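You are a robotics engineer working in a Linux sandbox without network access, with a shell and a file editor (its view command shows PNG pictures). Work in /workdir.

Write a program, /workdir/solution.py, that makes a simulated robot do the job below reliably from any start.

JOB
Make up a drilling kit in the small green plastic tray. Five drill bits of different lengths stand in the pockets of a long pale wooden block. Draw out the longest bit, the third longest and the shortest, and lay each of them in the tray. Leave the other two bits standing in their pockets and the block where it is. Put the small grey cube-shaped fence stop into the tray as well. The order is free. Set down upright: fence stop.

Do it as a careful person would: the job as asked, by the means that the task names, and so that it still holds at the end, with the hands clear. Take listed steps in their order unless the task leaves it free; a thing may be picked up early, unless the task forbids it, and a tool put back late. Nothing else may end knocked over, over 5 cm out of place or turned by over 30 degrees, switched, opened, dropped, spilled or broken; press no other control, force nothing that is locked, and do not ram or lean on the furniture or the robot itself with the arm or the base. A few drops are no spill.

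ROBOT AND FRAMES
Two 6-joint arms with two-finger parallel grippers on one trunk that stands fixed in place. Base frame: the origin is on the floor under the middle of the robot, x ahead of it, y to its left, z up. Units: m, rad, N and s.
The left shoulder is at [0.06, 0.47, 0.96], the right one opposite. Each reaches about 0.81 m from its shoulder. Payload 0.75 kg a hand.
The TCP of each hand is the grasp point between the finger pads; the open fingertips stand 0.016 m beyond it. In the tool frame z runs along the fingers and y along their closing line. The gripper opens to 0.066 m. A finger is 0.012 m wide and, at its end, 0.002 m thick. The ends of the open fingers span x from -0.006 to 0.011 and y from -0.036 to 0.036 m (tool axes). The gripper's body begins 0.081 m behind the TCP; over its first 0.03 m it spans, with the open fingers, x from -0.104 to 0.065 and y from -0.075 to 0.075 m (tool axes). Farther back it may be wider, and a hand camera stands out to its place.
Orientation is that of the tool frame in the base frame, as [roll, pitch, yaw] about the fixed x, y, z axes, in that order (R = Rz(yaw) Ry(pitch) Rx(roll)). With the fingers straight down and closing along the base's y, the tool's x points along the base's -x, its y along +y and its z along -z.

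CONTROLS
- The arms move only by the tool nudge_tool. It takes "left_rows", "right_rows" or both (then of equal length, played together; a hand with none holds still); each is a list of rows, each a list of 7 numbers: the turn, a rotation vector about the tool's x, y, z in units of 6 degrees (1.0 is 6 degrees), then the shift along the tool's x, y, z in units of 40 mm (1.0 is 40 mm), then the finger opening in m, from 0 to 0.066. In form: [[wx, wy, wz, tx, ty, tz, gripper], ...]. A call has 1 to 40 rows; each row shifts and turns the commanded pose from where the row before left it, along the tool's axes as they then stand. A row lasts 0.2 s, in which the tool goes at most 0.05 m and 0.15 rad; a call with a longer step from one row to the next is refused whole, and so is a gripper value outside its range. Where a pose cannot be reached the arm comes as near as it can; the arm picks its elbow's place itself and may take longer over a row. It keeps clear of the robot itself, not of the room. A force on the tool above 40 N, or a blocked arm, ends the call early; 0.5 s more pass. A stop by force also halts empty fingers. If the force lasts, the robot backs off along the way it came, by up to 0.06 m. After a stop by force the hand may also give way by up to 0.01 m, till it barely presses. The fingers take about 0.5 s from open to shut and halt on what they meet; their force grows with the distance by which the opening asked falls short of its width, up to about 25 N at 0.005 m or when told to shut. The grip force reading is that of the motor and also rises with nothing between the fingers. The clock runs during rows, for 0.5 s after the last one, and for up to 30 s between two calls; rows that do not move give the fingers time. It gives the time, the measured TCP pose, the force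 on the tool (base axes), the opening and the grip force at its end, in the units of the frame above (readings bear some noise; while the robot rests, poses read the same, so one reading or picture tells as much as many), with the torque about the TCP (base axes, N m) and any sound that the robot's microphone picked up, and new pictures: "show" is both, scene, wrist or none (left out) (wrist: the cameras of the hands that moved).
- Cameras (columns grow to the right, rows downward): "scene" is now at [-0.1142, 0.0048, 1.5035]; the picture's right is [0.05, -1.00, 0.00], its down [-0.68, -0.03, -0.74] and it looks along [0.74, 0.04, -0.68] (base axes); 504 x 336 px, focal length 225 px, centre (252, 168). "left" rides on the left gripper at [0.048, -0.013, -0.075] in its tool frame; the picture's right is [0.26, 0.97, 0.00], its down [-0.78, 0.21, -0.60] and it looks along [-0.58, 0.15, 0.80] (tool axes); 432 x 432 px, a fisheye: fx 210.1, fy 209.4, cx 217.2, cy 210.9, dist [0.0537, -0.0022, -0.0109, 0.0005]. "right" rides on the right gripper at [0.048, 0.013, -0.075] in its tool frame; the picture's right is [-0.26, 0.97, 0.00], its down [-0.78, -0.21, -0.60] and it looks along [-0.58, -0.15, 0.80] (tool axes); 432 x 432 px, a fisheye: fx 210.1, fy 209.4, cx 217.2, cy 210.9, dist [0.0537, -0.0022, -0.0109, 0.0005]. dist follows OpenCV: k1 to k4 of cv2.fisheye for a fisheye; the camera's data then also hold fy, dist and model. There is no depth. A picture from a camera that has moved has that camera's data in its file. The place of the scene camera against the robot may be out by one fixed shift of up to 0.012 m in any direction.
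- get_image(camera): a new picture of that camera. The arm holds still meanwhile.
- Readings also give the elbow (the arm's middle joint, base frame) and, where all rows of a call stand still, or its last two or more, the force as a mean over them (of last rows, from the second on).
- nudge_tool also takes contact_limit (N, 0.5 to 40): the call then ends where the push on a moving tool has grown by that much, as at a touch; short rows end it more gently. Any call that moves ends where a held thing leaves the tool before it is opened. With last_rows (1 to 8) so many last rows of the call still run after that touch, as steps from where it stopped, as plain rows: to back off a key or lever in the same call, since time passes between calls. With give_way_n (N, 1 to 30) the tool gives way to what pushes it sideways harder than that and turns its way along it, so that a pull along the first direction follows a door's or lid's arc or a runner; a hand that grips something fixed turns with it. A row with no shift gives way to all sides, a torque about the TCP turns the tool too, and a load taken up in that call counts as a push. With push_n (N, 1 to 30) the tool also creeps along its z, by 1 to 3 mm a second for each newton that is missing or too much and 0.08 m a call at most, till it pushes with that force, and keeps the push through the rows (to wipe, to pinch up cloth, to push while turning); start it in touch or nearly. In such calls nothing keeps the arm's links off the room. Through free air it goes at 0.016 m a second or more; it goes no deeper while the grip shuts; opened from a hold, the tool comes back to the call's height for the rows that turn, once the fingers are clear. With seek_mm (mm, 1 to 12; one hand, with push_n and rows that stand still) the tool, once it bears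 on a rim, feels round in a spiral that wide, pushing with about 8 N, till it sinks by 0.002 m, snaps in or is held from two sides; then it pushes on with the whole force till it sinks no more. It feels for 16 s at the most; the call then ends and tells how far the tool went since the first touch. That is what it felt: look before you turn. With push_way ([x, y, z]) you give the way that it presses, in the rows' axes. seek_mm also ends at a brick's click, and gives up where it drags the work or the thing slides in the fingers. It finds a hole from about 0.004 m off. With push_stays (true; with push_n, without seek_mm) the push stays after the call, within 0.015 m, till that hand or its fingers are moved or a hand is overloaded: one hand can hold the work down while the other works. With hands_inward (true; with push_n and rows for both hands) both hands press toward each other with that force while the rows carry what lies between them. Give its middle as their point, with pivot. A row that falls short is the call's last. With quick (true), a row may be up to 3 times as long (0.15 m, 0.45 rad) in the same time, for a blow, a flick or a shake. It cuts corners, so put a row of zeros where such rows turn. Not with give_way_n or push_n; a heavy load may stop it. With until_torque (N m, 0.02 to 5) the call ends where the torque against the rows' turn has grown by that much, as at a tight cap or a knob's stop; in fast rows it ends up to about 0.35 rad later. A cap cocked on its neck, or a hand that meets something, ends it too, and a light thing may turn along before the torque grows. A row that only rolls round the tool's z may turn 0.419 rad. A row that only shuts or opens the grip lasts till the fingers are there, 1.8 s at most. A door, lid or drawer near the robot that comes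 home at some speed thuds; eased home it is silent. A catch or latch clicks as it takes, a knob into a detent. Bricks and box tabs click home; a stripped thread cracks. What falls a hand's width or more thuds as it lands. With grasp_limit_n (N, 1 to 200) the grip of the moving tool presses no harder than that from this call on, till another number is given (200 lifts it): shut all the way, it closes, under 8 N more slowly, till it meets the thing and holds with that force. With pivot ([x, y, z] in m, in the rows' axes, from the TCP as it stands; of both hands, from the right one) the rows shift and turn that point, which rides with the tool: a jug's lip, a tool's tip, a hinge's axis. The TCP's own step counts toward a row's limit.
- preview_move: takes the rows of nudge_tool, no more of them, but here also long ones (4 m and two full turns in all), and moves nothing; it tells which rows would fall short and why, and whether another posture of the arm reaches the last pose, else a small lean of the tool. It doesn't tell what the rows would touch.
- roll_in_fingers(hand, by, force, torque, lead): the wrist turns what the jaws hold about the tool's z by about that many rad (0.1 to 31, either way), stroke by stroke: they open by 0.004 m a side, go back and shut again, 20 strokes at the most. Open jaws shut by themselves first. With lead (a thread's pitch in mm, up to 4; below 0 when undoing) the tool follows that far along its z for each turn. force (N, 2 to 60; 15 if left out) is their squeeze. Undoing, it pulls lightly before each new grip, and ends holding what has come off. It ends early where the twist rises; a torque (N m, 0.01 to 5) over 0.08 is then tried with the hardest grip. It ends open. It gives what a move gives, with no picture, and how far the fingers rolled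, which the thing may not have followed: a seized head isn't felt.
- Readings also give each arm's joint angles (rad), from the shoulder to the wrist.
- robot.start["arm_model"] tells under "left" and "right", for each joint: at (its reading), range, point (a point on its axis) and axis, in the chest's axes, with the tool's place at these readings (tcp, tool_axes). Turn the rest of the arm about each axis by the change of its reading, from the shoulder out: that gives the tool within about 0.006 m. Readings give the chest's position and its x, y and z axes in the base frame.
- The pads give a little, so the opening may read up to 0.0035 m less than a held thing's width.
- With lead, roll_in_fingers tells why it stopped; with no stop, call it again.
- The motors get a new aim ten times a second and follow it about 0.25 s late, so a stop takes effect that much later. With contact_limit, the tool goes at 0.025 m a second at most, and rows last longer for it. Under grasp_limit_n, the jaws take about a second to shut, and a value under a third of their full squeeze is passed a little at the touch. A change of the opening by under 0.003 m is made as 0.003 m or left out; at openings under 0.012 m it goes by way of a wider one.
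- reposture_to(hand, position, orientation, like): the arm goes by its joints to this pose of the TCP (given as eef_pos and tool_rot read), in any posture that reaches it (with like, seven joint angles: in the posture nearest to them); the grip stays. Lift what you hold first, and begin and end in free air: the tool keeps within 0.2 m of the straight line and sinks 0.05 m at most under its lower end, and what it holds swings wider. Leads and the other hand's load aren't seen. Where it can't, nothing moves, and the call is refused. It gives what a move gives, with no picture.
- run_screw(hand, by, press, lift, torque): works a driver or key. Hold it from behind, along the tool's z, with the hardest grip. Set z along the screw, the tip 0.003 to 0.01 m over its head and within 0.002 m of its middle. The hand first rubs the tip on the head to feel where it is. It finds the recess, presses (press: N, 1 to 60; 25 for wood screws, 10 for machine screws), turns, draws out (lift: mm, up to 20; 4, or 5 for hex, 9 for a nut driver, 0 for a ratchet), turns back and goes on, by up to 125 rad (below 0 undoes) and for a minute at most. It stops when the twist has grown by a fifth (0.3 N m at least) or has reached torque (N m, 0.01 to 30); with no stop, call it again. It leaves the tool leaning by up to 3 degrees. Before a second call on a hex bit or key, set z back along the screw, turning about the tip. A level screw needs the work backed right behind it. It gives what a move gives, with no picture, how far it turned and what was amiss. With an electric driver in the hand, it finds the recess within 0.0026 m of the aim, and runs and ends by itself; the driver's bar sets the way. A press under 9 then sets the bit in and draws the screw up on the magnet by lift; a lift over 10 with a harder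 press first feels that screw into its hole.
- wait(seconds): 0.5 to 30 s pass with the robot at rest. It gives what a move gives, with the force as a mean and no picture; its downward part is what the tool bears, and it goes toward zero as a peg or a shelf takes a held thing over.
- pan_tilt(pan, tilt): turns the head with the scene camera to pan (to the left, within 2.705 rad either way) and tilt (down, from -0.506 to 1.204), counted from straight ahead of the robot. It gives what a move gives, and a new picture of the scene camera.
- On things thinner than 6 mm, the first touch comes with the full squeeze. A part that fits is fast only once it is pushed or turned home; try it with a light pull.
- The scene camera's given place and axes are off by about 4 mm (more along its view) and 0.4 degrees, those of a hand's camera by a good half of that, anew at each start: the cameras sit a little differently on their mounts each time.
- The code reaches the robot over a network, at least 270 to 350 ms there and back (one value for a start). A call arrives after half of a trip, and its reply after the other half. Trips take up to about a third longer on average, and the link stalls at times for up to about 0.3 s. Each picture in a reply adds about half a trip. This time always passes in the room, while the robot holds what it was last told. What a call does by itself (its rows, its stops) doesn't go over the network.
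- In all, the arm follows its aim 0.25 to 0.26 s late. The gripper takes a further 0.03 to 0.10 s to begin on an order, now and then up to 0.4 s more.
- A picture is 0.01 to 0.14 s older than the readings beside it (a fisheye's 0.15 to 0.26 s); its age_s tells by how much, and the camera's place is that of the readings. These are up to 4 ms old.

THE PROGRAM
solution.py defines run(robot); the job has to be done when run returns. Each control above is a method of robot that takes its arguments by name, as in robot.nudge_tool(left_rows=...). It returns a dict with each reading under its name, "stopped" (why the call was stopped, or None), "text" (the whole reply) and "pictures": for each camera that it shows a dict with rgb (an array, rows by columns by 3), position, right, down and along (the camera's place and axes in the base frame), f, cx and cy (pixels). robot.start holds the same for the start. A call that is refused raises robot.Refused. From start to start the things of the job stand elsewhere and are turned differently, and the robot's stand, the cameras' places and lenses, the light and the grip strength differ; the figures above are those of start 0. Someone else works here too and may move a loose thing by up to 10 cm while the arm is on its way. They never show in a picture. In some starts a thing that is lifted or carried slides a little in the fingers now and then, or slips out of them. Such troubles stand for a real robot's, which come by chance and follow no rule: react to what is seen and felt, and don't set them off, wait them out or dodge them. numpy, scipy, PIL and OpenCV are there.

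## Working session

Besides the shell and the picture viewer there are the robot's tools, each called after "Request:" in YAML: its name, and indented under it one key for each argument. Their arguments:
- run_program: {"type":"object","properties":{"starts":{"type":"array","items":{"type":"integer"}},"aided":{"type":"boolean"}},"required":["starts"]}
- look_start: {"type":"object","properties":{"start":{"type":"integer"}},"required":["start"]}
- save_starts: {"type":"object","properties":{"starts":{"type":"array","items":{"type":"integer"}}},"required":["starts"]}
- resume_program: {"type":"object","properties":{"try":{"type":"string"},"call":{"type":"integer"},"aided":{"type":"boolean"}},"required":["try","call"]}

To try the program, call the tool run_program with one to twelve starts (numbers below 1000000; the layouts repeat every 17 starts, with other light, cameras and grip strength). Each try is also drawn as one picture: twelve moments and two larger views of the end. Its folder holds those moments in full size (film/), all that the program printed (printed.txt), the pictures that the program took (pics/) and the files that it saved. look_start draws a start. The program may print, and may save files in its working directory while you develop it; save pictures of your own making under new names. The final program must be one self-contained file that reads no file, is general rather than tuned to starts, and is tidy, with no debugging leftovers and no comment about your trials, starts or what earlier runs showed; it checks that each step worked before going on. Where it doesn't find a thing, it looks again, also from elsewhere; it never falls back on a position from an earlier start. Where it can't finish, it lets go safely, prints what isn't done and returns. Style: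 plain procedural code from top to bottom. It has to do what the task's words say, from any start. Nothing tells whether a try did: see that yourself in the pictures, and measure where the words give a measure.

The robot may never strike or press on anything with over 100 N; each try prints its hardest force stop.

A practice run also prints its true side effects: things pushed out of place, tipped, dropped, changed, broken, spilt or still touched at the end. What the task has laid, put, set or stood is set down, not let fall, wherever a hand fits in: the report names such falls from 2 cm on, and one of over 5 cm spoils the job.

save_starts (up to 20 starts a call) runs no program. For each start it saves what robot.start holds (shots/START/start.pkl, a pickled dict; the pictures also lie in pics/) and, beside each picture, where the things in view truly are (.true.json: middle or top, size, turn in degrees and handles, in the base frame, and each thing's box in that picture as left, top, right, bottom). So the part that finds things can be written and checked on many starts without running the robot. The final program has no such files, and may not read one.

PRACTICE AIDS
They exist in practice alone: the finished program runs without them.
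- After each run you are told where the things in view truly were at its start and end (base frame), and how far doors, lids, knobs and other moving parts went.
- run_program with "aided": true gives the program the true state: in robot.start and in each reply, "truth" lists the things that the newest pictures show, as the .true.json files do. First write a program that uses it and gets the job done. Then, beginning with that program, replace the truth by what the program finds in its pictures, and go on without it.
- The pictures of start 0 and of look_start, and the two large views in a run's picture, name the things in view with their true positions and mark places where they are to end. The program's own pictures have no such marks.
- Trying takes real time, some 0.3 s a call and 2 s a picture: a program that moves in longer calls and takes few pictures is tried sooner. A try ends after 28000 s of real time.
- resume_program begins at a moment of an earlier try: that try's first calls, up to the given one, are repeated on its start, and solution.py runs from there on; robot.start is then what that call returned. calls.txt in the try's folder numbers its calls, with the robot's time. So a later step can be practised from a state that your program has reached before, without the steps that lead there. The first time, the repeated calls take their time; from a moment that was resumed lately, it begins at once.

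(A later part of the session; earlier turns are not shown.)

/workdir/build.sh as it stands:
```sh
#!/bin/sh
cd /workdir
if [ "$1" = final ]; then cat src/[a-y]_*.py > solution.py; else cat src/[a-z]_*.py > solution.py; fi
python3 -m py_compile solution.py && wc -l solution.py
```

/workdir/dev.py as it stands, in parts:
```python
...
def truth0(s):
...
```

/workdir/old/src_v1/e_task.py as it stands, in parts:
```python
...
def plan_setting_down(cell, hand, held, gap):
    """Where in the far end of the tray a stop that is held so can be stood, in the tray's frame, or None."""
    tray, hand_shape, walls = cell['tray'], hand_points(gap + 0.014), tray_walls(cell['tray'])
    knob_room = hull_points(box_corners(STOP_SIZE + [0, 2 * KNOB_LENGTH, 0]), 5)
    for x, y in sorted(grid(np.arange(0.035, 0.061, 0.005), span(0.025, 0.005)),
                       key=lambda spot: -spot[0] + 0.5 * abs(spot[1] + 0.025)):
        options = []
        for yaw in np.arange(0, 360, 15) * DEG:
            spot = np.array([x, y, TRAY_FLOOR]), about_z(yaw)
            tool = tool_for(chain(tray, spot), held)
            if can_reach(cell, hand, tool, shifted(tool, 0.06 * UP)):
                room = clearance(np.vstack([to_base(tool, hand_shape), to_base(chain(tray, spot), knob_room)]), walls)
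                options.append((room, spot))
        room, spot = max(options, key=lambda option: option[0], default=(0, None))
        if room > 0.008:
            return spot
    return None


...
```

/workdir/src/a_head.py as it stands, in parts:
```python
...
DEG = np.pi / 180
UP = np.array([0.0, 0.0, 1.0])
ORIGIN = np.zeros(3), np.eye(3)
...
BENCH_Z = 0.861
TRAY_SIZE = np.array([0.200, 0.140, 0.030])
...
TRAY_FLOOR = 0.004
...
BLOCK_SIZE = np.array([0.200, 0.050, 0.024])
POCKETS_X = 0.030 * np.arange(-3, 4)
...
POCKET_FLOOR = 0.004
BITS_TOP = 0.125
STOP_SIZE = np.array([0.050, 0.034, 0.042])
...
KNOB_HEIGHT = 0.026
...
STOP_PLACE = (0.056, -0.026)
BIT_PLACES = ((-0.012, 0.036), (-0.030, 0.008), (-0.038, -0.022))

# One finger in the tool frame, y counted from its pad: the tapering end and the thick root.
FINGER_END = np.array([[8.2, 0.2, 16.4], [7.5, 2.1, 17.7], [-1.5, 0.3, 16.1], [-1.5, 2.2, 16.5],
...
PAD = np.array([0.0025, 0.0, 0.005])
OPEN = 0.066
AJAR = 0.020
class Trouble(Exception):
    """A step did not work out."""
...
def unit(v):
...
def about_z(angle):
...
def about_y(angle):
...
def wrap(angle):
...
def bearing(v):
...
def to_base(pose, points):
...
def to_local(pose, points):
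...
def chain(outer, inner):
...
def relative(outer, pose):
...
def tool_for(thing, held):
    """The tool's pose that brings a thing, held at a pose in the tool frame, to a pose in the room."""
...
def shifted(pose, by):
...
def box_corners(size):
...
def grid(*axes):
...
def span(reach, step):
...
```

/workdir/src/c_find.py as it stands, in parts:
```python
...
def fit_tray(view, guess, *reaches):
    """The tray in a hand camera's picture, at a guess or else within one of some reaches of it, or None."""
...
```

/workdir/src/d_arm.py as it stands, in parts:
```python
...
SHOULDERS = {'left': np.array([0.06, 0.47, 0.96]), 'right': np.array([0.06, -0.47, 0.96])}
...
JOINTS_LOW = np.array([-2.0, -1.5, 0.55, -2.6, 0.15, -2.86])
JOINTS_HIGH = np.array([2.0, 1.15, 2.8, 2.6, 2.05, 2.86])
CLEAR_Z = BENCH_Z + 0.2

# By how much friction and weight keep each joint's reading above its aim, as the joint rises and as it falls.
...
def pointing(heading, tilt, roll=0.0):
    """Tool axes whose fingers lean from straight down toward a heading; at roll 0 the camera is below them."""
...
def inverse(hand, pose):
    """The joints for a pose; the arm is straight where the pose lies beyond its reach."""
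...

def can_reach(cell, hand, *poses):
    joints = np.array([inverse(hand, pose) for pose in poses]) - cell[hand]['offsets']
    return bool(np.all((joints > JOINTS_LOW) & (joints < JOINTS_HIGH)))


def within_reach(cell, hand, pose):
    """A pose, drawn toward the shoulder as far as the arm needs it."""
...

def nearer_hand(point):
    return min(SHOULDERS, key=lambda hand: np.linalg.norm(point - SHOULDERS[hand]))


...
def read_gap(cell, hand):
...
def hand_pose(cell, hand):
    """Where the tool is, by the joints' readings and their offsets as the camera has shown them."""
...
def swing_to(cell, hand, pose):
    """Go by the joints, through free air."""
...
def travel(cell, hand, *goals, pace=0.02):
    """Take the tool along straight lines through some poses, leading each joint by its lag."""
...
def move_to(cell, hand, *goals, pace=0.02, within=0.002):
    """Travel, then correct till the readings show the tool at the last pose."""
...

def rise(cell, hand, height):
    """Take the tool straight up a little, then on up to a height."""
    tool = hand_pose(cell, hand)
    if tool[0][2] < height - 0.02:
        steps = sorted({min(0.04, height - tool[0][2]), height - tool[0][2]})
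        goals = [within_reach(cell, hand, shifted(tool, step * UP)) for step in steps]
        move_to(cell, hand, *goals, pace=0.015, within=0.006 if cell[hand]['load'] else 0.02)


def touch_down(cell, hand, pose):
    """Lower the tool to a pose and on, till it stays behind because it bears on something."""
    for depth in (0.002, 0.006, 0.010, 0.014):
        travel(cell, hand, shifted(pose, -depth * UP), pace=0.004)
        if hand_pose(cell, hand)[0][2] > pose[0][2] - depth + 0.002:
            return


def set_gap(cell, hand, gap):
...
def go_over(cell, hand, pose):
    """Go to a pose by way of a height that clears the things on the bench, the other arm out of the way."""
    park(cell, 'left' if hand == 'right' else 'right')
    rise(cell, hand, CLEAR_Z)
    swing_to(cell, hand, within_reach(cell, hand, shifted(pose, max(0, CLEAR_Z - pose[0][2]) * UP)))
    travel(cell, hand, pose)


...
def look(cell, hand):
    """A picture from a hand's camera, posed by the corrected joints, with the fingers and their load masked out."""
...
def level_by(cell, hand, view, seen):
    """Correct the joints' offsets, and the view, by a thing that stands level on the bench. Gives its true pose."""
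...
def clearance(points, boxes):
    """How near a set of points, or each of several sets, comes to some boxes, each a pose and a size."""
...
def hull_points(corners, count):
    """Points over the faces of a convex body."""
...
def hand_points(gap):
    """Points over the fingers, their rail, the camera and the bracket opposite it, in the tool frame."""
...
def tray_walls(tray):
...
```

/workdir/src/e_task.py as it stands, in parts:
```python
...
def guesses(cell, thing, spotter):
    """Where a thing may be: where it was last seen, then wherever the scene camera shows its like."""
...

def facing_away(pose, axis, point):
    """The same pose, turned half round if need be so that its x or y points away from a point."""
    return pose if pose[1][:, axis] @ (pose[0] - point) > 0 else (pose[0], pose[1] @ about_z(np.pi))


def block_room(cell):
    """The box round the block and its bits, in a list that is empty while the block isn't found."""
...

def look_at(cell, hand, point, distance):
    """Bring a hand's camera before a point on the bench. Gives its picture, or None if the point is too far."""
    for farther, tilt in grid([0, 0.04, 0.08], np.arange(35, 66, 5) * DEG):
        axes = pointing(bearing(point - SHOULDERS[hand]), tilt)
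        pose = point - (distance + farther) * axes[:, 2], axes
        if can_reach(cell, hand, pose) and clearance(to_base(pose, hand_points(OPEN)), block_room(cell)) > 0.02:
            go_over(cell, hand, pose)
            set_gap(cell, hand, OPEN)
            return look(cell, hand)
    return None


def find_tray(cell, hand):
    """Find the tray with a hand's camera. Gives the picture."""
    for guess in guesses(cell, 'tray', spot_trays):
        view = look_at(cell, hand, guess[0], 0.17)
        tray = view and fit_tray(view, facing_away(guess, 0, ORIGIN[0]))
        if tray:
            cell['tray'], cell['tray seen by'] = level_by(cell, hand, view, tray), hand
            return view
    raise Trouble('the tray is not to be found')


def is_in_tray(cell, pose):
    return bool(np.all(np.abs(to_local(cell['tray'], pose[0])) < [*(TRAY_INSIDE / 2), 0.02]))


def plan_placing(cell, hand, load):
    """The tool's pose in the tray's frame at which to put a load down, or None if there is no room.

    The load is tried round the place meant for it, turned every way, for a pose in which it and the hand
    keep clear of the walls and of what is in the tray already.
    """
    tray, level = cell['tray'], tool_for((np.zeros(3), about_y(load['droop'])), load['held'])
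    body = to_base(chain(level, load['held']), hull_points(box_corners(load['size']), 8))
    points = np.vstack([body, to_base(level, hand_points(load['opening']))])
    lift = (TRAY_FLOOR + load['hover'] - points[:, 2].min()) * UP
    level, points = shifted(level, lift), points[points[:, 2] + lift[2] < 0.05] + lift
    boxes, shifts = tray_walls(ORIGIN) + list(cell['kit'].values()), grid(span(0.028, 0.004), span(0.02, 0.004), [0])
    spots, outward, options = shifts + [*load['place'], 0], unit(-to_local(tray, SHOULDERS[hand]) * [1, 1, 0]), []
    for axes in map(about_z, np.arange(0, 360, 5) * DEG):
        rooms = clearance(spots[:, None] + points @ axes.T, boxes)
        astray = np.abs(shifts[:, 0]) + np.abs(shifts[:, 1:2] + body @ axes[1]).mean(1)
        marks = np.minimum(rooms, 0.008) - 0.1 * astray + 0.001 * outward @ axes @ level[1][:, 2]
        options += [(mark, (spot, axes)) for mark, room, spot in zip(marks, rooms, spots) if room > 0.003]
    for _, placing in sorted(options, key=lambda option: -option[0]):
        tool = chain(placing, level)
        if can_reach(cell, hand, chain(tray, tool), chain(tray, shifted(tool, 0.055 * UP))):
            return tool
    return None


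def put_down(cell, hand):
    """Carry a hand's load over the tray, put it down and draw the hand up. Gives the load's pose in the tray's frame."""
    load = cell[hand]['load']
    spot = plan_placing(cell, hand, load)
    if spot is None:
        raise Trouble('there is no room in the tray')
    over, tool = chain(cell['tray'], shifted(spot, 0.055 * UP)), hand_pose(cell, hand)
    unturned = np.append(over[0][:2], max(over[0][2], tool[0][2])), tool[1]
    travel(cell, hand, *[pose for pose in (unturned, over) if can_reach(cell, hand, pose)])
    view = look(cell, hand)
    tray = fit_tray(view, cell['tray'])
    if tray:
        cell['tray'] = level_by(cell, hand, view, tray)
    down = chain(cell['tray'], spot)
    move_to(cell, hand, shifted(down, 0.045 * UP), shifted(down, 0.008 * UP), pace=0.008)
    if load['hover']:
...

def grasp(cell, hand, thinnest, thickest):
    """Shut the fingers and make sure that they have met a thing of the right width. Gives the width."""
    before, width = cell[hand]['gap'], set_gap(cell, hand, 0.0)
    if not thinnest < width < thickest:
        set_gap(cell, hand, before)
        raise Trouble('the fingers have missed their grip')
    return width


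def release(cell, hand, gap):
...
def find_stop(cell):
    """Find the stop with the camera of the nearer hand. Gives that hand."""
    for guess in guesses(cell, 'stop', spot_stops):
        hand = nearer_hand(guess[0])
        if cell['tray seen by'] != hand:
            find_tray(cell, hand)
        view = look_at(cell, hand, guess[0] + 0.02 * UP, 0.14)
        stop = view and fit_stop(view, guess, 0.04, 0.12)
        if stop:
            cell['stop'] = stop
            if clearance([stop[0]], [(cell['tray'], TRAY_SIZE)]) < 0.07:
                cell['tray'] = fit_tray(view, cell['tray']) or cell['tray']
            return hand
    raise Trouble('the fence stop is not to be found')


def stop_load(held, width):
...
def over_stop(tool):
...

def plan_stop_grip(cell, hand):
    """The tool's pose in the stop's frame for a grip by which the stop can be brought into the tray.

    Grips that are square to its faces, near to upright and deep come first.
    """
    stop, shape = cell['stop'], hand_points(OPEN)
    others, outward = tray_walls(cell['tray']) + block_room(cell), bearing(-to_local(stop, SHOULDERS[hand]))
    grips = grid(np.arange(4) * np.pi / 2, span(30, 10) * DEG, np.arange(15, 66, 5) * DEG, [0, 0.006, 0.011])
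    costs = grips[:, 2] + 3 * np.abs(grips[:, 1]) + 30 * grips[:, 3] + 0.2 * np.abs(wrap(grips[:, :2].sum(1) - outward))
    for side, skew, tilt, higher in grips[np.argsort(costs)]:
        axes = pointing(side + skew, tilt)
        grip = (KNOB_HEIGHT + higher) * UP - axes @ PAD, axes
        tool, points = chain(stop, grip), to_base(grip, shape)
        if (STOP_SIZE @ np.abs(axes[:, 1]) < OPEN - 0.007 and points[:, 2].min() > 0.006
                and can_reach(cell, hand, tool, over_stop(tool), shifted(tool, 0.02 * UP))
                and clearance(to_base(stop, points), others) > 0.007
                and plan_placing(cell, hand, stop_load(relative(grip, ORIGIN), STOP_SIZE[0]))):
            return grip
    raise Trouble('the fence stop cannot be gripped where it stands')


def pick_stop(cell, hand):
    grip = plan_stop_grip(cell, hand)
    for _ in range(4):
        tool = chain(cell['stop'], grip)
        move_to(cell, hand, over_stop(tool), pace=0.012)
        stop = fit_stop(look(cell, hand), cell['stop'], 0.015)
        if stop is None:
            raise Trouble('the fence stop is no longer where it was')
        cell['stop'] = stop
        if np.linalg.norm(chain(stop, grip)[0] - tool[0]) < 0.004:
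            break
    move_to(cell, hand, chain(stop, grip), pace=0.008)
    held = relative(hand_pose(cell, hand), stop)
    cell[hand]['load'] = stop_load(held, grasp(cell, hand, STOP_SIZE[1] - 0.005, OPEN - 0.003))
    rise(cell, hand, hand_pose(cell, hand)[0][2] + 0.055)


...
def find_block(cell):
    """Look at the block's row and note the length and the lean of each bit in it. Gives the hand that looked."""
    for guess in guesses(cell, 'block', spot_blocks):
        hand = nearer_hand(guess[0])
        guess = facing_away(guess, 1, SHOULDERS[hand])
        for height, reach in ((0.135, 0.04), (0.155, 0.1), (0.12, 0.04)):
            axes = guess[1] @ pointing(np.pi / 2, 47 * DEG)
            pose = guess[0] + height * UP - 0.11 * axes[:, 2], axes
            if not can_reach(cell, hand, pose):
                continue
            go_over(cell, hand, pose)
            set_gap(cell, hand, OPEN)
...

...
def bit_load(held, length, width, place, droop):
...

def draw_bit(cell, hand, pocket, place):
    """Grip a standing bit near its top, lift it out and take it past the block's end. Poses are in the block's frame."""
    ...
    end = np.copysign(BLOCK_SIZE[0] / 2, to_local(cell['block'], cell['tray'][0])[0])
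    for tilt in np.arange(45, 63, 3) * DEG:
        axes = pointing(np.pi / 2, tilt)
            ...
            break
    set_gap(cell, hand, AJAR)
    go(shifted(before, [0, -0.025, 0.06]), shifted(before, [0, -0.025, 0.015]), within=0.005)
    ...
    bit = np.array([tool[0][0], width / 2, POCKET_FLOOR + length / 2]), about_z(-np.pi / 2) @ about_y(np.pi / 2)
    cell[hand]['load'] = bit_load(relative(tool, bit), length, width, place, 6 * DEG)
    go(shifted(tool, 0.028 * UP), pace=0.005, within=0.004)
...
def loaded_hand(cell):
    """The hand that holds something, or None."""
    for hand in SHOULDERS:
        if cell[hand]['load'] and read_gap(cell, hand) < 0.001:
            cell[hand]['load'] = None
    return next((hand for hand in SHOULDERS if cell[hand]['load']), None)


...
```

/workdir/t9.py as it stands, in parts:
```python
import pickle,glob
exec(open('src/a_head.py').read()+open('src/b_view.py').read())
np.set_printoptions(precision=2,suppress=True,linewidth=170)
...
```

```bash
cd /workdir && cp -r src old/src_v2 && python3 - <<'EOF'
p='src/d_arm.py'; s=open(p).read()
s=s.replace('''CLEAR_Z = BENCH_Z + 0.2
''','''EASY_ELBOW = 0.95
CLEAR_Z = BENCH_Z + 0.2
''')
a=s.index('def can_reach'); b=s.index('def nearer_hand')
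s=s[:a]+'''def strain(cell, hand, *poses):
    """How stretched an arm is at the worst of some poses: 0 while well bent, 1 at its limit, infinite out of reach."""
    joints = np.array([inverse(hand, pose) for pose in poses]) - cell[hand]['offsets']
    if np.any((joints < JOINTS_LOW) | (joints > JOINTS_HIGH)):
        return np.inf
    return max(0, (EASY_ELBOW - joints[:, 2].min()) / (EASY_ELBOW - JOINTS_LOW[2]))


def drawn_in(hand, pose, elbow=EASY_ELBOW):
    """A pose, drawn toward the shoulder as far as it takes to bend the elbow so much."""
    inward = unit((SHOULDERS[hand] - pose[0]) * [1, 1, 0])
    while inverse(hand, pose)[2] < elbow:
        pose = shifted(pose, 0.003 * inward)
    return pose


'''+s[b:]
a=s.index('def rise'); b=s.index('def touch_down')
s=s[:a]+'''def rise(cell, hand, height):
    """Take the tool straight up a little, then on up to a height, drawing it in if the arm is stretched."""
    tool = hand_pose(cell, hand)
    way = height - tool[0][2]
    if way > 0.02:
        goals = [drawn_in(hand, shifted(tool, min(way, 0.045) * UP), JOINTS_LOW[2]), drawn_in(hand, shifted(tool, way * UP))]
        move_to(cell, hand, *goals[:1 + (way > 0.045)], pace=0.015, within=0.006 if cell[hand]['load'] else 0.02)


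'''+s[b:]
s=s.replace("swing_to(cell, hand, within_reach(cell, hand, shifted(pose, max(0, CLEAR_Z - pose[0][2]) * UP)))","swing_to(cell, hand, drawn_in(hand, shifted(pose, max(0, CLEAR_Z - pose[0][2]) * UP)))")
open(p,'w').write(s)

p='src/e_task.py'; s=open(p).read()
a=s.index('def look_at'); b=s.index('def is_in_tray')
s=s[:a]+'''def look_at(cell, hand, point, distance):
    """Bring a hand's camera before a point on the bench. Gives its picture, or None if the point is too far."""
    options = []
    for farther, tilt in grid([0, 0.04, 0.08], np.arange(35, 66, 5) * DEG):
        axes = pointing(bearing(point - SHOULDERS[hand]), tilt)
        pose = point - (distance + farther) * axes[:, 2], axes
        if clearance(to_base(pose, hand_points(OPEN)), block_room(cell)) > 0.02:
            options.append((tilt + 10 * farther + strain(cell, hand, pose), pose))
    pose = cheapest(options)
    if pose is None:
        return None
    go_over(cell, hand, pose)
    if not cell[hand]['load']:
        set_gap(cell, hand, OPEN)
    return look(cell, hand)


def find_tray(cell, hand):
    """Find the tray with a hand's camera. Gives the picture."""
    for guess in guesses(cell, 'tray', spot_trays):
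        view = look_at(cell, hand, guess[0], 0.17)
        tray = view and fit_tray(view, facing_away(guess, 0, ORIGIN[0]), 0.036, 0.12)
        if tray:
            cell['tray'], cell['tray seen by'] = level_by(cell, hand, view, tray), hand
            return view
    raise Trouble('the tray is not to be found')


'''+s[b:]
s=s.replace('''def facing_away''','''def cheapest(options):
    """The best of some pairs of a cost and a choice; None if no cost is finite."""
    return min([(np.inf, None), *options], key=lambda option: option[0])[1]


def facing_away''')
a=s.index('def plan_placing'); b=s.index('def grasp')
s=s[:a]+'''def plan_placing(cell, hand, load):
    """The tool's pose in the tray's frame at which to put a load down, or None if there is no room.

    The load is tried round the place meant for it, turned every way, for a pose in which it and the hand
    keep clear of the walls and of what is in the tray already.
    """
    def effort(placing):
        tool = chain(cell['tray'], chain(placing, level))
        return strain(cell, hand, tool, shifted(tool, OVER_RIM * UP))

    level = tool_for((np.zeros(3), about_y(load['droop'])), load['held'])
    body = to_base(chain(level, load['held']), hull_points(box_corners(load['size']), 8))
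    points = np.vstack([body, to_base(level, hand_points(load['opening']))])
    lift = (TRAY_FLOOR + load['hover'] - points[:, 2].min()) * UP
    level, points = shifted(level, lift), points[points[:, 2] + lift[2] < 0.05] + lift
    boxes, shifts = tray_walls(ORIGIN) + list(cell['kit'].values()), grid(span(0.028, 0.004), span(0.02, 0.004), [0])
    spots, outward = shifts + [*load['place'], 0], unit(-to_local(cell['tray'], SHOULDERS[hand]) * [1, 1, 0])
    options = []
    for axes in map(about_z, np.arange(0, 360, 5) * DEG):
        rooms = clearance(spots[:, None] + points @ axes.T, boxes)
        astray = np.abs(shifts[:, 0]) + np.abs(shifts[:, 1:2] + body @ axes[1]).mean(1)
        costs = 100 * astray - 1000 * np.minimum(rooms, 0.008) - outward @ axes @ level[1][:, 2]
        options += [(costs[i] + 1.5 * effort((spots[i], axes)), chain((spots[i], axes), level))
                    for i in np.argsort(costs)[:12] if rooms[i] > 0.003]
    return cheapest(options)


def put_down(cell, hand):
    """Carry a hand's load over the tray, put it down and draw the hand up. Gives the load's pose in the tray's frame."""
    load = cell[hand]['load']
    spot = plan_placing(cell, hand, load)
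    if spot is None:
        raise Trouble('there is no room in the tray')
    over, tool = chain(cell['tray'], shifted(spot, OVER_RIM * UP)), hand_pose(cell, hand)
    travel(cell, hand, drawn_in(hand, (np.append(over[0][:2], max(over[0][2], tool[0][2])), tool[1])), over)
    view = look(cell, hand)
    tray = fit_tray(view, cell['tray'])
    if tray is None:
        find_tray(cell, hand)
        go_over(cell, hand, chain(cell['tray'], shifted(spot, OVER_RIM * UP)))
        view = look(cell, hand)
        tray = fit_tray(view, cell['tray'])
    if tray:
        cell['tray'] = level_by(cell, hand, view, tray)
    down = chain(cell['tray'], spot)
    move_to(cell, hand, shifted(down, 0.045 * UP), shifted(down, 0.008 * UP), pace=0.008)
    if load['hover']:
        travel(cell, hand, down, pace=0.004)
    else:
        touch_down(cell, hand, down)
    release(cell, hand, load['opening'])
    rise(cell, hand, down[0][2] + 0.07)
    return chain(spot, load['held'])


'''+s[b:]
s=s.replace("cell['tray'] = fit_tray(view, cell['tray']) or cell['tray']","cell['tray'] = fit_tray(view, cell['tray'], 0.024) or cell['tray']")
a=s.index('def plan_stop_grip'); b=s.index('def pick_stop')
s=s[:a]+'''def plan_stop_grip(cell, hand):
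    """The tool's pose in the stop's frame for a grip by which the stop can be brought into the tray.

    Grips that are square to its faces, deep and easy on the arm come first.
    """
    stop, shape = cell['stop'], hand_points(OPEN)
    others, outward = tray_walls(cell['tray']) + block_room(cell), bearing(-to_local(stop, SHOULDERS[hand]))
    place, options = to_base(cell['tray'], [*STOP_PLACE, KNOB_HEIGHT + OVER_RIM]), []
    for side, skew, tilt, higher in grid(np.arange(4) * np.pi / 2, span(30, 10) * DEG, np.arange(15, 66, 5) * DEG,
                                         [0, 0.006, 0.011]):
        axes = pointing(side + skew, tilt)
        grip = (KNOB_HEIGHT + higher) * UP - axes @ PAD, axes
        tool, points = chain(stop, grip), to_base(grip, shape)
        if (STOP_SIZE @ np.abs(axes[:, 1]) < OPEN - 0.007 and points[:, 2].min() > 0.006
                and clearance(to_base(stop, points), others) > 0.007):
            effort = strain(cell, hand, tool, over_stop(tool), shifted(tool, 0.02 * UP))
            effort += min(1.5, strain(cell, hand, (place, pointing(bearing(place - SHOULDERS[hand]), tilt))))
            options.append((abs(tilt - 25 * DEG) + 3 * abs(skew) + 30 * higher + 0.2 * abs(wrap(side + skew - outward))
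                            + 0.6 * effort, grip))
    for cost, grip in sorted(options, key=lambda option: option[0]):
        if cost < np.inf and plan_placing(cell, hand, stop_load(relative(grip, ORIGIN), STOP_SIZE[0])):
            return grip
    raise Trouble('the fence stop cannot be gripped where it stands')


'''+s[b:]
s=s.replace("rise(cell, hand, hand_pose(cell, hand)[0][2] + 0.055)","rise(cell, hand, hand_pose(cell, hand)[0][2] + OVER_RIM)")
s=s.replace("if not can_reach(cell, hand, pose):\n                continue","if strain(cell, hand, pose) > 1:\n                continue")
a=s.index("    for tilt in np.arange(45, 63, 3) * DEG:"); b=s.index("    set_gap(cell, hand, AJAR)")
s=s[:a]+'''    options = []
    for tilt in np.arange(45, 63, 3) * DEG:
        axes = pointing(np.pi / 2, tilt)
        grip = foot + gripped * UP - axes @ PAD, axes
        away = [(np.array([x, grip[0][1] + y, height]), axes) for x, y in ((foot[0], 0), (foot[0], 0.025), (end, 0.025))]
        effort = strain(cell, hand, *[chain(cell['block'], pose) for pose in (grip, *away)])
        options.append((tilt + 0.3 * min(effort, 2), (grip, away)))
    grip, away = cheapest(options)
    before = shifted(grip, [0, -0.034, 0.012])
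'''+s[b:]
s=s.replace('''    """The hand that holds something, or None."""
    for hand in SHOULDERS:
        if cell[hand]['load'] and read_gap(cell, hand) < 0.001:
            cell[hand]['load'] = None
    return next((hand for hand in SHOULDERS if cell[hand]['load']), None)
''','''    """The hand that still holds something from a step that was cut short, lifted clear; or None."""
    for hand in SHOULDERS:
        if cell[hand]['load'] and read_gap(cell, hand) < 0.001:
            cell[hand]['load'] = None
        if cell[hand]['load']:
            rise(cell, hand, BENCH_Z + BITS_TOP + cell[hand]['load']['size'][0])
            return hand
    return None
''')
open(p,'w').write(s)
p='src/a_head.py'; s=open(p).read()
s=s.replace("BIT_PLACES = ((-0.012, 0.036), (-0.030, 0.008), (-0.038, -0.022))\n","BIT_PLACES = ((-0.012, 0.036), (-0.030, 0.008), (-0.038, -0.022))\nOVER_RIM = 0.055\n")
open(p,'w').write(s)
EOF
grep -n "can_reach\|within_reach" src/*.py; cat t26.py t27.py
```

```text
from dev import *
rng=np.random.default_rng(int(sys.argv[1]))
def mk(T):
    c={'tray':facing_away(T['tray'],0,ORIGIN[0]),'block':T['block'],'stop':T['stop'],'kit':{}}
    for h in SHOULDERS: c[h]={'offsets':np.zeros(6)}
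    return c
def carry_room(c,hand,start,load,spot):
    over=chain(c['tray'],shifted(spot,0.055*UP)); tool=within_reach(c,hand,shifted(start,.055*UP))
    unt=np.append(over[0][:2],max(over[0][2],tool[0][2])),tool[1]
    path=[inverse(hand,tool)]
    for g in [p for p in (unt,over) if can_reach(c,hand,p)]: path+=straight_path(hand,path[-1],g,.01)
    pts=np.vstack([hand_points(.04),to_base(load['held'],hull_points(box_corners(STOP_SIZE),4))])
    P=[to_base(forward(hand,q),pts) for q in path]
    return min(clearance(p,tray_walls(c['tray'])) for p in P),min(p[:,2].min() for p in P)-BENCH_Z,np.array(path)[:,4].min()
for k in range(17):
  T=truth0(k)
  for trial in range(int(sys.argv[2])):
    c=mk(T)
    if trial or sys.argv[1]!='0':
        while True:
            a=rng.uniform(0,7); d=rng.uniform(.05,.1)
            st=T['stop'][0]+d*np.array([np.cos(a),np.sin(a),0]),T['stop'][1]@about_z(rng.uniform(-.5,.5))
            if clearance(to_base(st,edges(STOP_SIZE,5)),[(c['tray'],TRAY_SIZE)])>.008 and np.linalg.norm((st[0]-SHOULDERS['right'])[:2])<.76: break
        c['stop']=st
    t=time.time(); r=np.linalg.norm((c['stop'][0]-SHOULDERS['right'])[:2]); gap=clearance(to_base(c['stop'],edges(STOP_SIZE,5)),[(c['tray'],TRAY_SIZE)])
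    try:
        g=plan_stop_grip(c,'right'); load=stop_load(relative(g,ORIGIN),.05); spot=plan_placing(c,'right',load); th=chain(spot,load['held'])
        hd=bearing(g[1][:,2])/DEG
        print(k,f'r {r:.3f} gap {gap:.3f} tilt {np.arccos(-g[1][2,2])/DEG:.0f} skew {(hd+45)%90-45:.0f} spot',th[0][:2]*1000,round(bearing(spot[1][:,2])/DEG),np.array(carry_room(c,'right',chain(c['stop'],g),load,spot))*[1000,1000,57],f'{time.time()-t:.1f}s')
    except Trouble as e: print(k,f'r {r:.3f} gap {gap:.3f} FAIL yaw {(bearing(c["stop"][1][:,0])-bearing(c["stop"][0]-SHOULDERS["right"]))/DEG%180:.0f} {time.time()-t:.1f}s')
from dev import *
for k in map(int,sys.argv[1:]):
    T=truth0(k)
    c={'tray':facing_away(T['tray'],0,ORIGIN[0]),'block':facing_away(T['block'],1,SHOULDERS['left']),'stop':T['stop'],'kit':{}}
    for h in SHOULDERS: c[h]={'offsets':np.zeros(6)}
    g=plan_stop_grip(c,'right'); load=stop_load(relative(g,ORIGIN),.05 if abs(g[1][0,1])>.7 else .041); spot=plan_placing(c,'right',load); th=chain(spot,load['held'])
    c['kit']['stop']=th,load['size']; hd=bearing(g[1][:,2])/DEG
    out=f'{k} tilt {np.arccos(-g[1][2,2])/DEG:.0f} skew {(hd+45)%90-45:.0f} h {to_base(g,PAD)[2]:.3f} stop {th[0][:2]*1000}'
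    for (pocket,length,width),place in zip(((5,.12,.01),(3,.096,.006),(1,.084,.004)),BIT_PLACES):
        foot=np.array([POCKETS_X[pocket],0,POCKET_FLOOR]); gripped=length-.03
        height=max(POCKET_FLOOR+.108+.018,.06+gripped); end=.1*np.sign(to_local(c['block'],c['tray'][0])[0])
        for tilt in np.arange(45,63,3)*DEG:
            axes=pointing(np.pi/2,tilt); grip=foot+gripped*UP-axes@PAD,axes; before=shifted(grip,[0,-.034,.012])
            away=[(np.array([x,grip[0][1]+y,height]),axes) for x,y in ((foot[0],0),(foot[0],.025),(end,.025))]
            if can_reach(c,'left',*[chain(c['block'],p) for p in (grip,before,*away)]): break
        else: out+=' NOREACH'
        bit=foot+[0,width/2,length/2],about_z(-np.pi/2)@about_y(np.pi/2)
        load=bit_load(relative(grip,bit),length,width,place,6*DEG); t=time.time(); spot=plan_placing(c,'left',load)
        if spot is None: out+=' | NONE'; continue
        th=chain(spot,load['held']); pts=np.vstack([to_base(th,hull_points(box_corners(load['size']),6)),to_base(spot,hand_points(load['opening']))])
        room=clearance(pts,tray_walls(ORIGIN)+list(c['kit'].values()))
        over=chain(c['tray'],shifted(spot,.055*UP)); tool=chain(c['block'],away[-1]); unt=np.append(over[0][:2],max(over[0][2],tool[0][2])),tool[1]
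        out+=f' | t{tilt/DEG:.0f} {th[0]*1000} {bearing(th[1][:,0])/DEG:.0f} room {room*1000:.0f} q{inverse("left",chain(c["tray"],spot))[[2,4,5]]/DEG} {can_reach(c,"left",unt)}'
        c['kit'][pocket]=(th[0]*[1,1,0]+.004*UP,about_z(bearing(th[1][:,0]))),load['size']
    print(out)
```

```bash
cd /workdir && python3 - <<'EOF'
p='src/e_task.py'; s=open(p).read()
a=s.index('def draw_bit'); b=s.index("    set_gap(cell, hand, AJAR)")
s=s[:a]+'''def plan_drawing(cell, hand, pocket):
    """The grip near a standing bit's top, and the way that lifts it out and past the block's end, in the block's frame."""
    foot, gripped = np.array([POCKETS_X[pocket], 0, POCKET_FLOOR]), cell['standing'][pocket][0] - 0.03
    others = [length for number, (length, _) in cell['standing'].items() if number != pocket]
    height = max(POCKET_FLOOR + max(others, default=0) + 0.018, TRAY_SIZE[2] + 0.03 + gripped)
    end = np.copysign(BLOCK_SIZE[0] / 2, to_local(cell['block'], cell['tray'][0])[0])
    options = []
    for tilt in np.arange(45, 63, 3) * DEG:
        axes = pointing(np.pi / 2, tilt)
        grip = foot + gripped * UP - axes @ PAD, axes
        away = [(np.array([x, grip[0][1] + y, height]), axes) for x, y in ((foot[0], 0), (foot[0], 0.025), (end, 0.025))]
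        effort = strain(cell, hand, *[chain(cell['block'], pose) for pose in (grip, *away)])
        options.append((tilt + 0.3 * effort, (grip, away)))
    if cheapest(options) is None:
        raise Trouble('the bit is out of reach')
    return cheapest(options)


def draw_bit(cell, hand, pocket, place):
    """Grip a standing bit and draw it out. Poses are in the block's frame."""
    def go(*poses, **how):
        move_to(cell, hand, *[chain(cell['block'], pose) for pose in poses], **how)

    length, _ = cell['standing'][pocket]
    grip, away = plan_drawing(cell, hand, pocket)
    before = shifted(grip, [0, -0.034, 0.012])
'''+s[b:]
open(p,'w').write(s)
EOF
cat > t27.py <<'EOF'
from dev import *
for k in map(int,sys.argv[1:]):
    T=truth0(k)
    c={'tray':facing_away(T['tray'],0,ORIGIN[0]),'block':facing_away(T['block'],1,SHOULDERS['left']),'stop':T['stop'],'kit':{},'standing':{1:(.084,0),2:(.09,0),3:(.096,0),4:(.108,0),5:(.12,0)}}
    for h in SHOULDERS: c[h]={'offsets':np.zeros(6)}
    t=time.time(); g=plan_stop_grip(c,'right'); load=stop_load(relative(g,ORIGIN),.05 if abs(g[1][0,1])>.7 else .041); spot=plan_placing(c,'right',load); th=chain(spot,load['held'])
    c['kit']['stop']=th,load['size']; hd=bearing(g[1][:,2])/DEG
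    out=f'{k} {time.time()-t:.1f}s tilt {np.arccos(-g[1][2,2])/DEG:.0f} skew {(hd+45)%90-45:.0f} h {to_base(g,PAD)[2]:.3f} elb {inverse("right",over_stop(chain(c["stop"],g)))[2]/DEG:.0f} {inverse("right",chain(c["tray"],shifted(spot,.055*UP)))[2]/DEG:.0f} stop {th[0][:2]*1000} hd {bearing(spot[1][:,2])/DEG:.0f}'
    for (pocket,length,width),place in zip(((5,.12,.01),(3,.096,.006),(1,.084,.004)),BIT_PLACES):
        foot=np.array([POCKETS_X[pocket],0,POCKET_FLOOR]); grip,away=plan_drawing(c,'left',pocket); tilt=np.arccos(-grip[1][2,2]); del c['standing'][pocket]
        bit=foot+[0,width/2,length/2],about_z(-np.pi/2)@about_y(np.pi/2)
        load=bit_load(relative(grip,bit),length,width,place,6*DEG); t=time.time(); spot=plan_placing(c,'left',load)
        if spot is None: out+=' | NONE'; continue
        th=chain(spot,load['held']); pts=np.vstack([to_base(th,hull_points(box_corners(load['size']),6)),to_base(spot,hand_points(load['opening']))])
        room=clearance(pts,tray_walls(ORIGIN)+list(c['kit'].values()))
        over=chain(c['tray'],shifted(spot,.055*UP)); tool=chain(c['block'],away[-1]); unt=np.append(over[0][:2],max(over[0][2],tool[0][2])),tool[1]
        out+=f' | t{tilt/DEG:.0f} e{min(inverse("left",chain(c["block"],p))[2] for p in away)/DEG:.0f} {th[0][:2]*1000} {bearing(th[1][:,0])/DEG:.0f} room {room*1000:.0f} e{inverse("left",over)[2]/DEG:.0f} in{np.linalg.norm(drawn_in("left",unt)[0]-unt[0])*1000:.0f}'
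        c['kit'][pocket]=(th[0]*[1,1,0]+.004*UP,about_z(bearing(th[1][:,0]))),load['size']
    print(out)
EOF
python3 t27.py 0 1 2 3 4 5 6 7 8 9 10 11 12 13 14 15 16
```

```text
0 2.4s tilt 45 skew -10 h 0.026 elb 49 114 stop [ 52. -26.] hd 75 | t45 e70 [-12.  32.] 5 room 8 e72 in0 | t45 e71 [-30.   0.] 0 room 8 e73 in0 | t45 e66 [-34. -26.] -5 room 8 e71 in0
1 2.2s tilt 25 skew 0 h 0.026 elb 87 94 stop [ 52. -22.] hd 65 | t45 e70 [-12.  32.] 5 room 8 e72 in0 | t45 e71 [-30.   0.] 0 room 8 e73 in0 | t45 e66 [-34. -26.] -5 room 8 e71 in0
2 2.2s tilt 30 skew 0 h 0.026 elb 59 66 stop [ 52. -22.] hd 60 | t45 e65 [-12.  36.] 10 room 8 e77 in0 | t45 e61 [-26.   0.] 5 room 9 e78 in0 | t48 e54 [-38. -26.] 5 room 8 e75 in0
3 2.2s tilt 25 skew 0 h 0.026 elb 73 79 stop [ 52. -22.] hd 65 | t45 e85 [-12.  32.] 5 room 8 e91 in0 | t45 e83 [-30.   0.] 0 room 8 e92 in0 | t45 e77 [-34. -26.] -5 room 8 e91 in0
4 2.2s tilt 25 skew 0 h 0.026 elb 59 61 stop [ 52. -22.] hd 65 | t45 e65 [-12.  36.] 10 room 8 e77 in0 | t45 e61 [-26.   0.] 5 room 9 e78 in0 | t48 e54 [-38. -26.] 5 room 8 e75 in0
5 2.2s tilt 25 skew 0 h 0.026 elb 83 66 stop [ 56. -14.] hd 170 | t45 e70 [-12.  32.] 5 room 8 e72 in0 | t45 e71 [-30.   0.] 0 room 8 e73 in0 | t45 e66 [-34. -26.] -5 room 8 e71 in0
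6 2.2s tilt 25 skew -0 h 0.026 elb 79 70 stop [ 56. -14.] hd 170 | t45 e86 [-12.  32.] 5 room 8 e88 in0 | t45 e86 [-30.   0.] 0 room 8 e88 in0 | t45 e82 [-34. -26.] -5 room 8 e86 in0
7 2.2s tilt 25 skew 0 h 0.026 elb 59 51 stop [ 56. -14.] hd 10 | t45 e69 [-12.  32.] 5 room 8 e76 in0 | t45 e67 [-30.   0.] 0 room 8 e78 in0 | t45 e60 [-38. -22.] 0 room 7 e77 in0
8 2.0s tilt 40 skew 0 h 0.026 elb 46 106 stop [ 52. -22.] hd 65 | t48 e53 [-12.  32.] 5 room 10 e46 in0 | t48 e54 [-30.   0.] 0 room 8 e48 in0 | t51 e53 [-38. -26.] 0 room 10 e37 in0
9 1.7s tilt 25 skew 0 h 0.026 elb 97 70 stop [ 56. -14.] hd 170 | t45 e86 [-12.  32.] 5 room 8 e88 in0 | t45 e86 [-30.   0.] 0 room 8 e88 in0 | t45 e82 [-34. -26.] -5 room 8 e86 in0
10 2.4s tilt 25 skew 0 h 0.026 elb 70 78 stop [ 52. -22.] hd 65 | t48 e51 [-12.  32.] 5 room 10 e51 in0 | t51 e54 [-30.   4.] 10 room 9 e44 in0 | NONE
11 2.5s tilt 45 skew 0 h 0.026 elb 43 111 stop [ 52. -22.] hd 65 | t45 e70 [-12.  32.] 5 room 8 e72 in0 | t45 e71 [-30.   0.] 0 room 8 e73 in0 | t45 e66 [-34. -26.] -5 room 8 e71 in0
12 2.5s tilt 45 skew -0 h 0.026 elb 63 122 stop [ 52. -22.] hd 65 | t45 e68 [-12.  32.] 5 room 8 e67 in0 | t45 e71 [-30.   0.] 0 room 8 e67 in0 | t45 e70 [-34. -26.] -5 room 8 e64 in0
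13 2.6s tilt 45 skew -0 h 0.026 elb 57 84 stop [ 52. -22.] hd 65 | t51 e52 [-12.  36.] 10 room 12 e47 in0 | t54 e52 [-30.   4.] 10 room 8 e43 in0 | NONE
14 2.4s tilt 25 skew 0 h 0.026 elb 62 52 stop [ 56. -14.] hd 10 | t48 e51 [-12.  32.] 5 room 10 e51 in0 | t51 e54 [-30.   4.] 10 room 9 e44 in0 | NONE
15 2.4s tilt 25 skew -0 h 0.026 elb 55 60 stop [ 52. -14.] hd 155 | t45 e85 [-12.  32.] 5 room 8 e91 in0 | t45 e83 [-30.   0.] 0 room 8 e92 in0 | t45 e77 [-34. -26.] -5 room 8 e91 in0
16 2.7s tilt 45 skew 20 h 0.026 elb 37 79 stop [ 56. -14.] hd 30 | t48 e51 [-12.  32.] 5 room 10 e51 in0 | t51 e54 [-30.   4.] 10 room 9 e44 in0 | NONE
```

```bash
cd /workdir && python3 - <<'EOF'
p='src/e_task.py'; s=open(p).read()
s=s.replace('''def plan_placing(cell, hand, load):''','''def strain_over(cell, hand, place, tilt):
    """Roughly how stretched an arm is over a place in the tray, with its fingers at some tilt."""
    point = to_base(cell['tray'], [*place, OVER_RIM + 0.02])
    return min(1.5, strain(cell, hand, (point, pointing(bearing(point - SHOULDERS[hand]), tilt))))


def plan_placing(cell, hand, load):''')
s=s.replace('''    place, options = to_base(cell['tray'], [*STOP_PLACE, KNOB_HEIGHT + OVER_RIM]), []
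''','''    options = []
''')
s=s.replace('''            effort += min(1.5, strain(cell, hand, (place, pointing(bearing(place - SHOULDERS[hand]), tilt))))
''','''            effort += strain_over(cell, hand, STOP_PLACE, tilt)
''')
s=s.replace('''        options.append((tilt + 0.3 * effort, (grip, away)))''','''        effort = max(effort, strain_over(cell, hand, (-0.045, 0), np.pi / 2 - DROOP - tilt))
        options.append((tilt + effort, (grip, away)))''')
s=s.replace("np.arange(45, 63, 3) * DEG:\n        axes = pointing(np.pi / 2, tilt)\n        grip = foot","np.arange(45, 60, 2) * DEG:\n        axes = pointing(np.pi / 2, tilt)\n        grip = foot")
s=s.replace("length, width, place, 6 * DEG)","length, width, place, DROOP)")
open(p,'w').write(s)
p='src/a_head.py'; s=open(p).read()
s=s.replace("OVER_RIM = 0.055\n","OVER_RIM = 0.055\nDROOP = 6 * DEG\n")
open(p,'w').write(s)
EOF
python3 t27.py 2 7 8 10 13 14 16
```

```text
2 1.8s tilt 30 skew 0 h 0.026 elb 59 66 stop [ 52. -22.] hd 60 | t45 e65 [-12.  36.] 10 room 8 e77 in0 | t45 e61 [-26.   0.] 5 room 9 e78 in0 | t49 e56 [-38. -26.] 5 room 8 e74 in0
7 2.4s tilt 25 skew 0 h 0.026 elb 59 51 stop [ 56. -14.] hd 10 | t45 e69 [-12.  32.] 5 room 8 e76 in0 | t45 e67 [-30.   0.] 0 room 8 e78 in0 | t45 e60 [-38. -22.] 0 room 7 e77 in0
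8 2.5s tilt 40 skew 0 h 0.026 elb 46 106 stop [ 52. -22.] hd 65 | t45 e48 [-12.  32.] 5 room 8 e52 in6 | t45 e49 [-30.   0.] 0 room 8 e53 in0 | t47 e46 [-38. -22.] 0 room 7 e47 in0
10 2.5s tilt 25 skew 0 h 0.026 elb 70 78 stop [ 52. -22.] hd 65 | t47 e50 [-12.  32.] 5 room 10 e53 in0 | t49 e51 [-30.   4.] 10 room 8 e48 in0 | t51 e45 [-38. -22.] 5 room 8 e45 in0
13 3.2s tilt 45 skew -0 h 0.026 elb 57 84 stop [ 52. -22.] hd 65 | t49 e49 [-12.  36.] 10 room 11 e51 in0 | t51 e47 [-30.   4.] 10 room 8 e49 in0 | t55 e40 [-38. -22.] 10 room 10 e40 in0
14 3.2s tilt 25 skew 0 h 0.026 elb 62 52 stop [ 56. -14.] hd 10 | t47 e50 [-12.  32.] 5 room 10 e53 in0 | t49 e51 [-30.   4.] 10 room 8 e48 in0 | t51 e45 [-38. -22.] 5 room 8 e45 in0
16 3.3s tilt 45 skew 20 h 0.026 elb 37 79 stop [ 56. -14.] hd 30 | t47 e50 [-12.  32.] 5 room 10 e53 in0 | t49 e51 [-30.   4.] 10 room 8 e48 in0 | t51 e45 [-38. -22.] 5 room 8 e45 in0
```

```bash
cd /workdir && ./build.sh
```

```text
1279 solution.py
```

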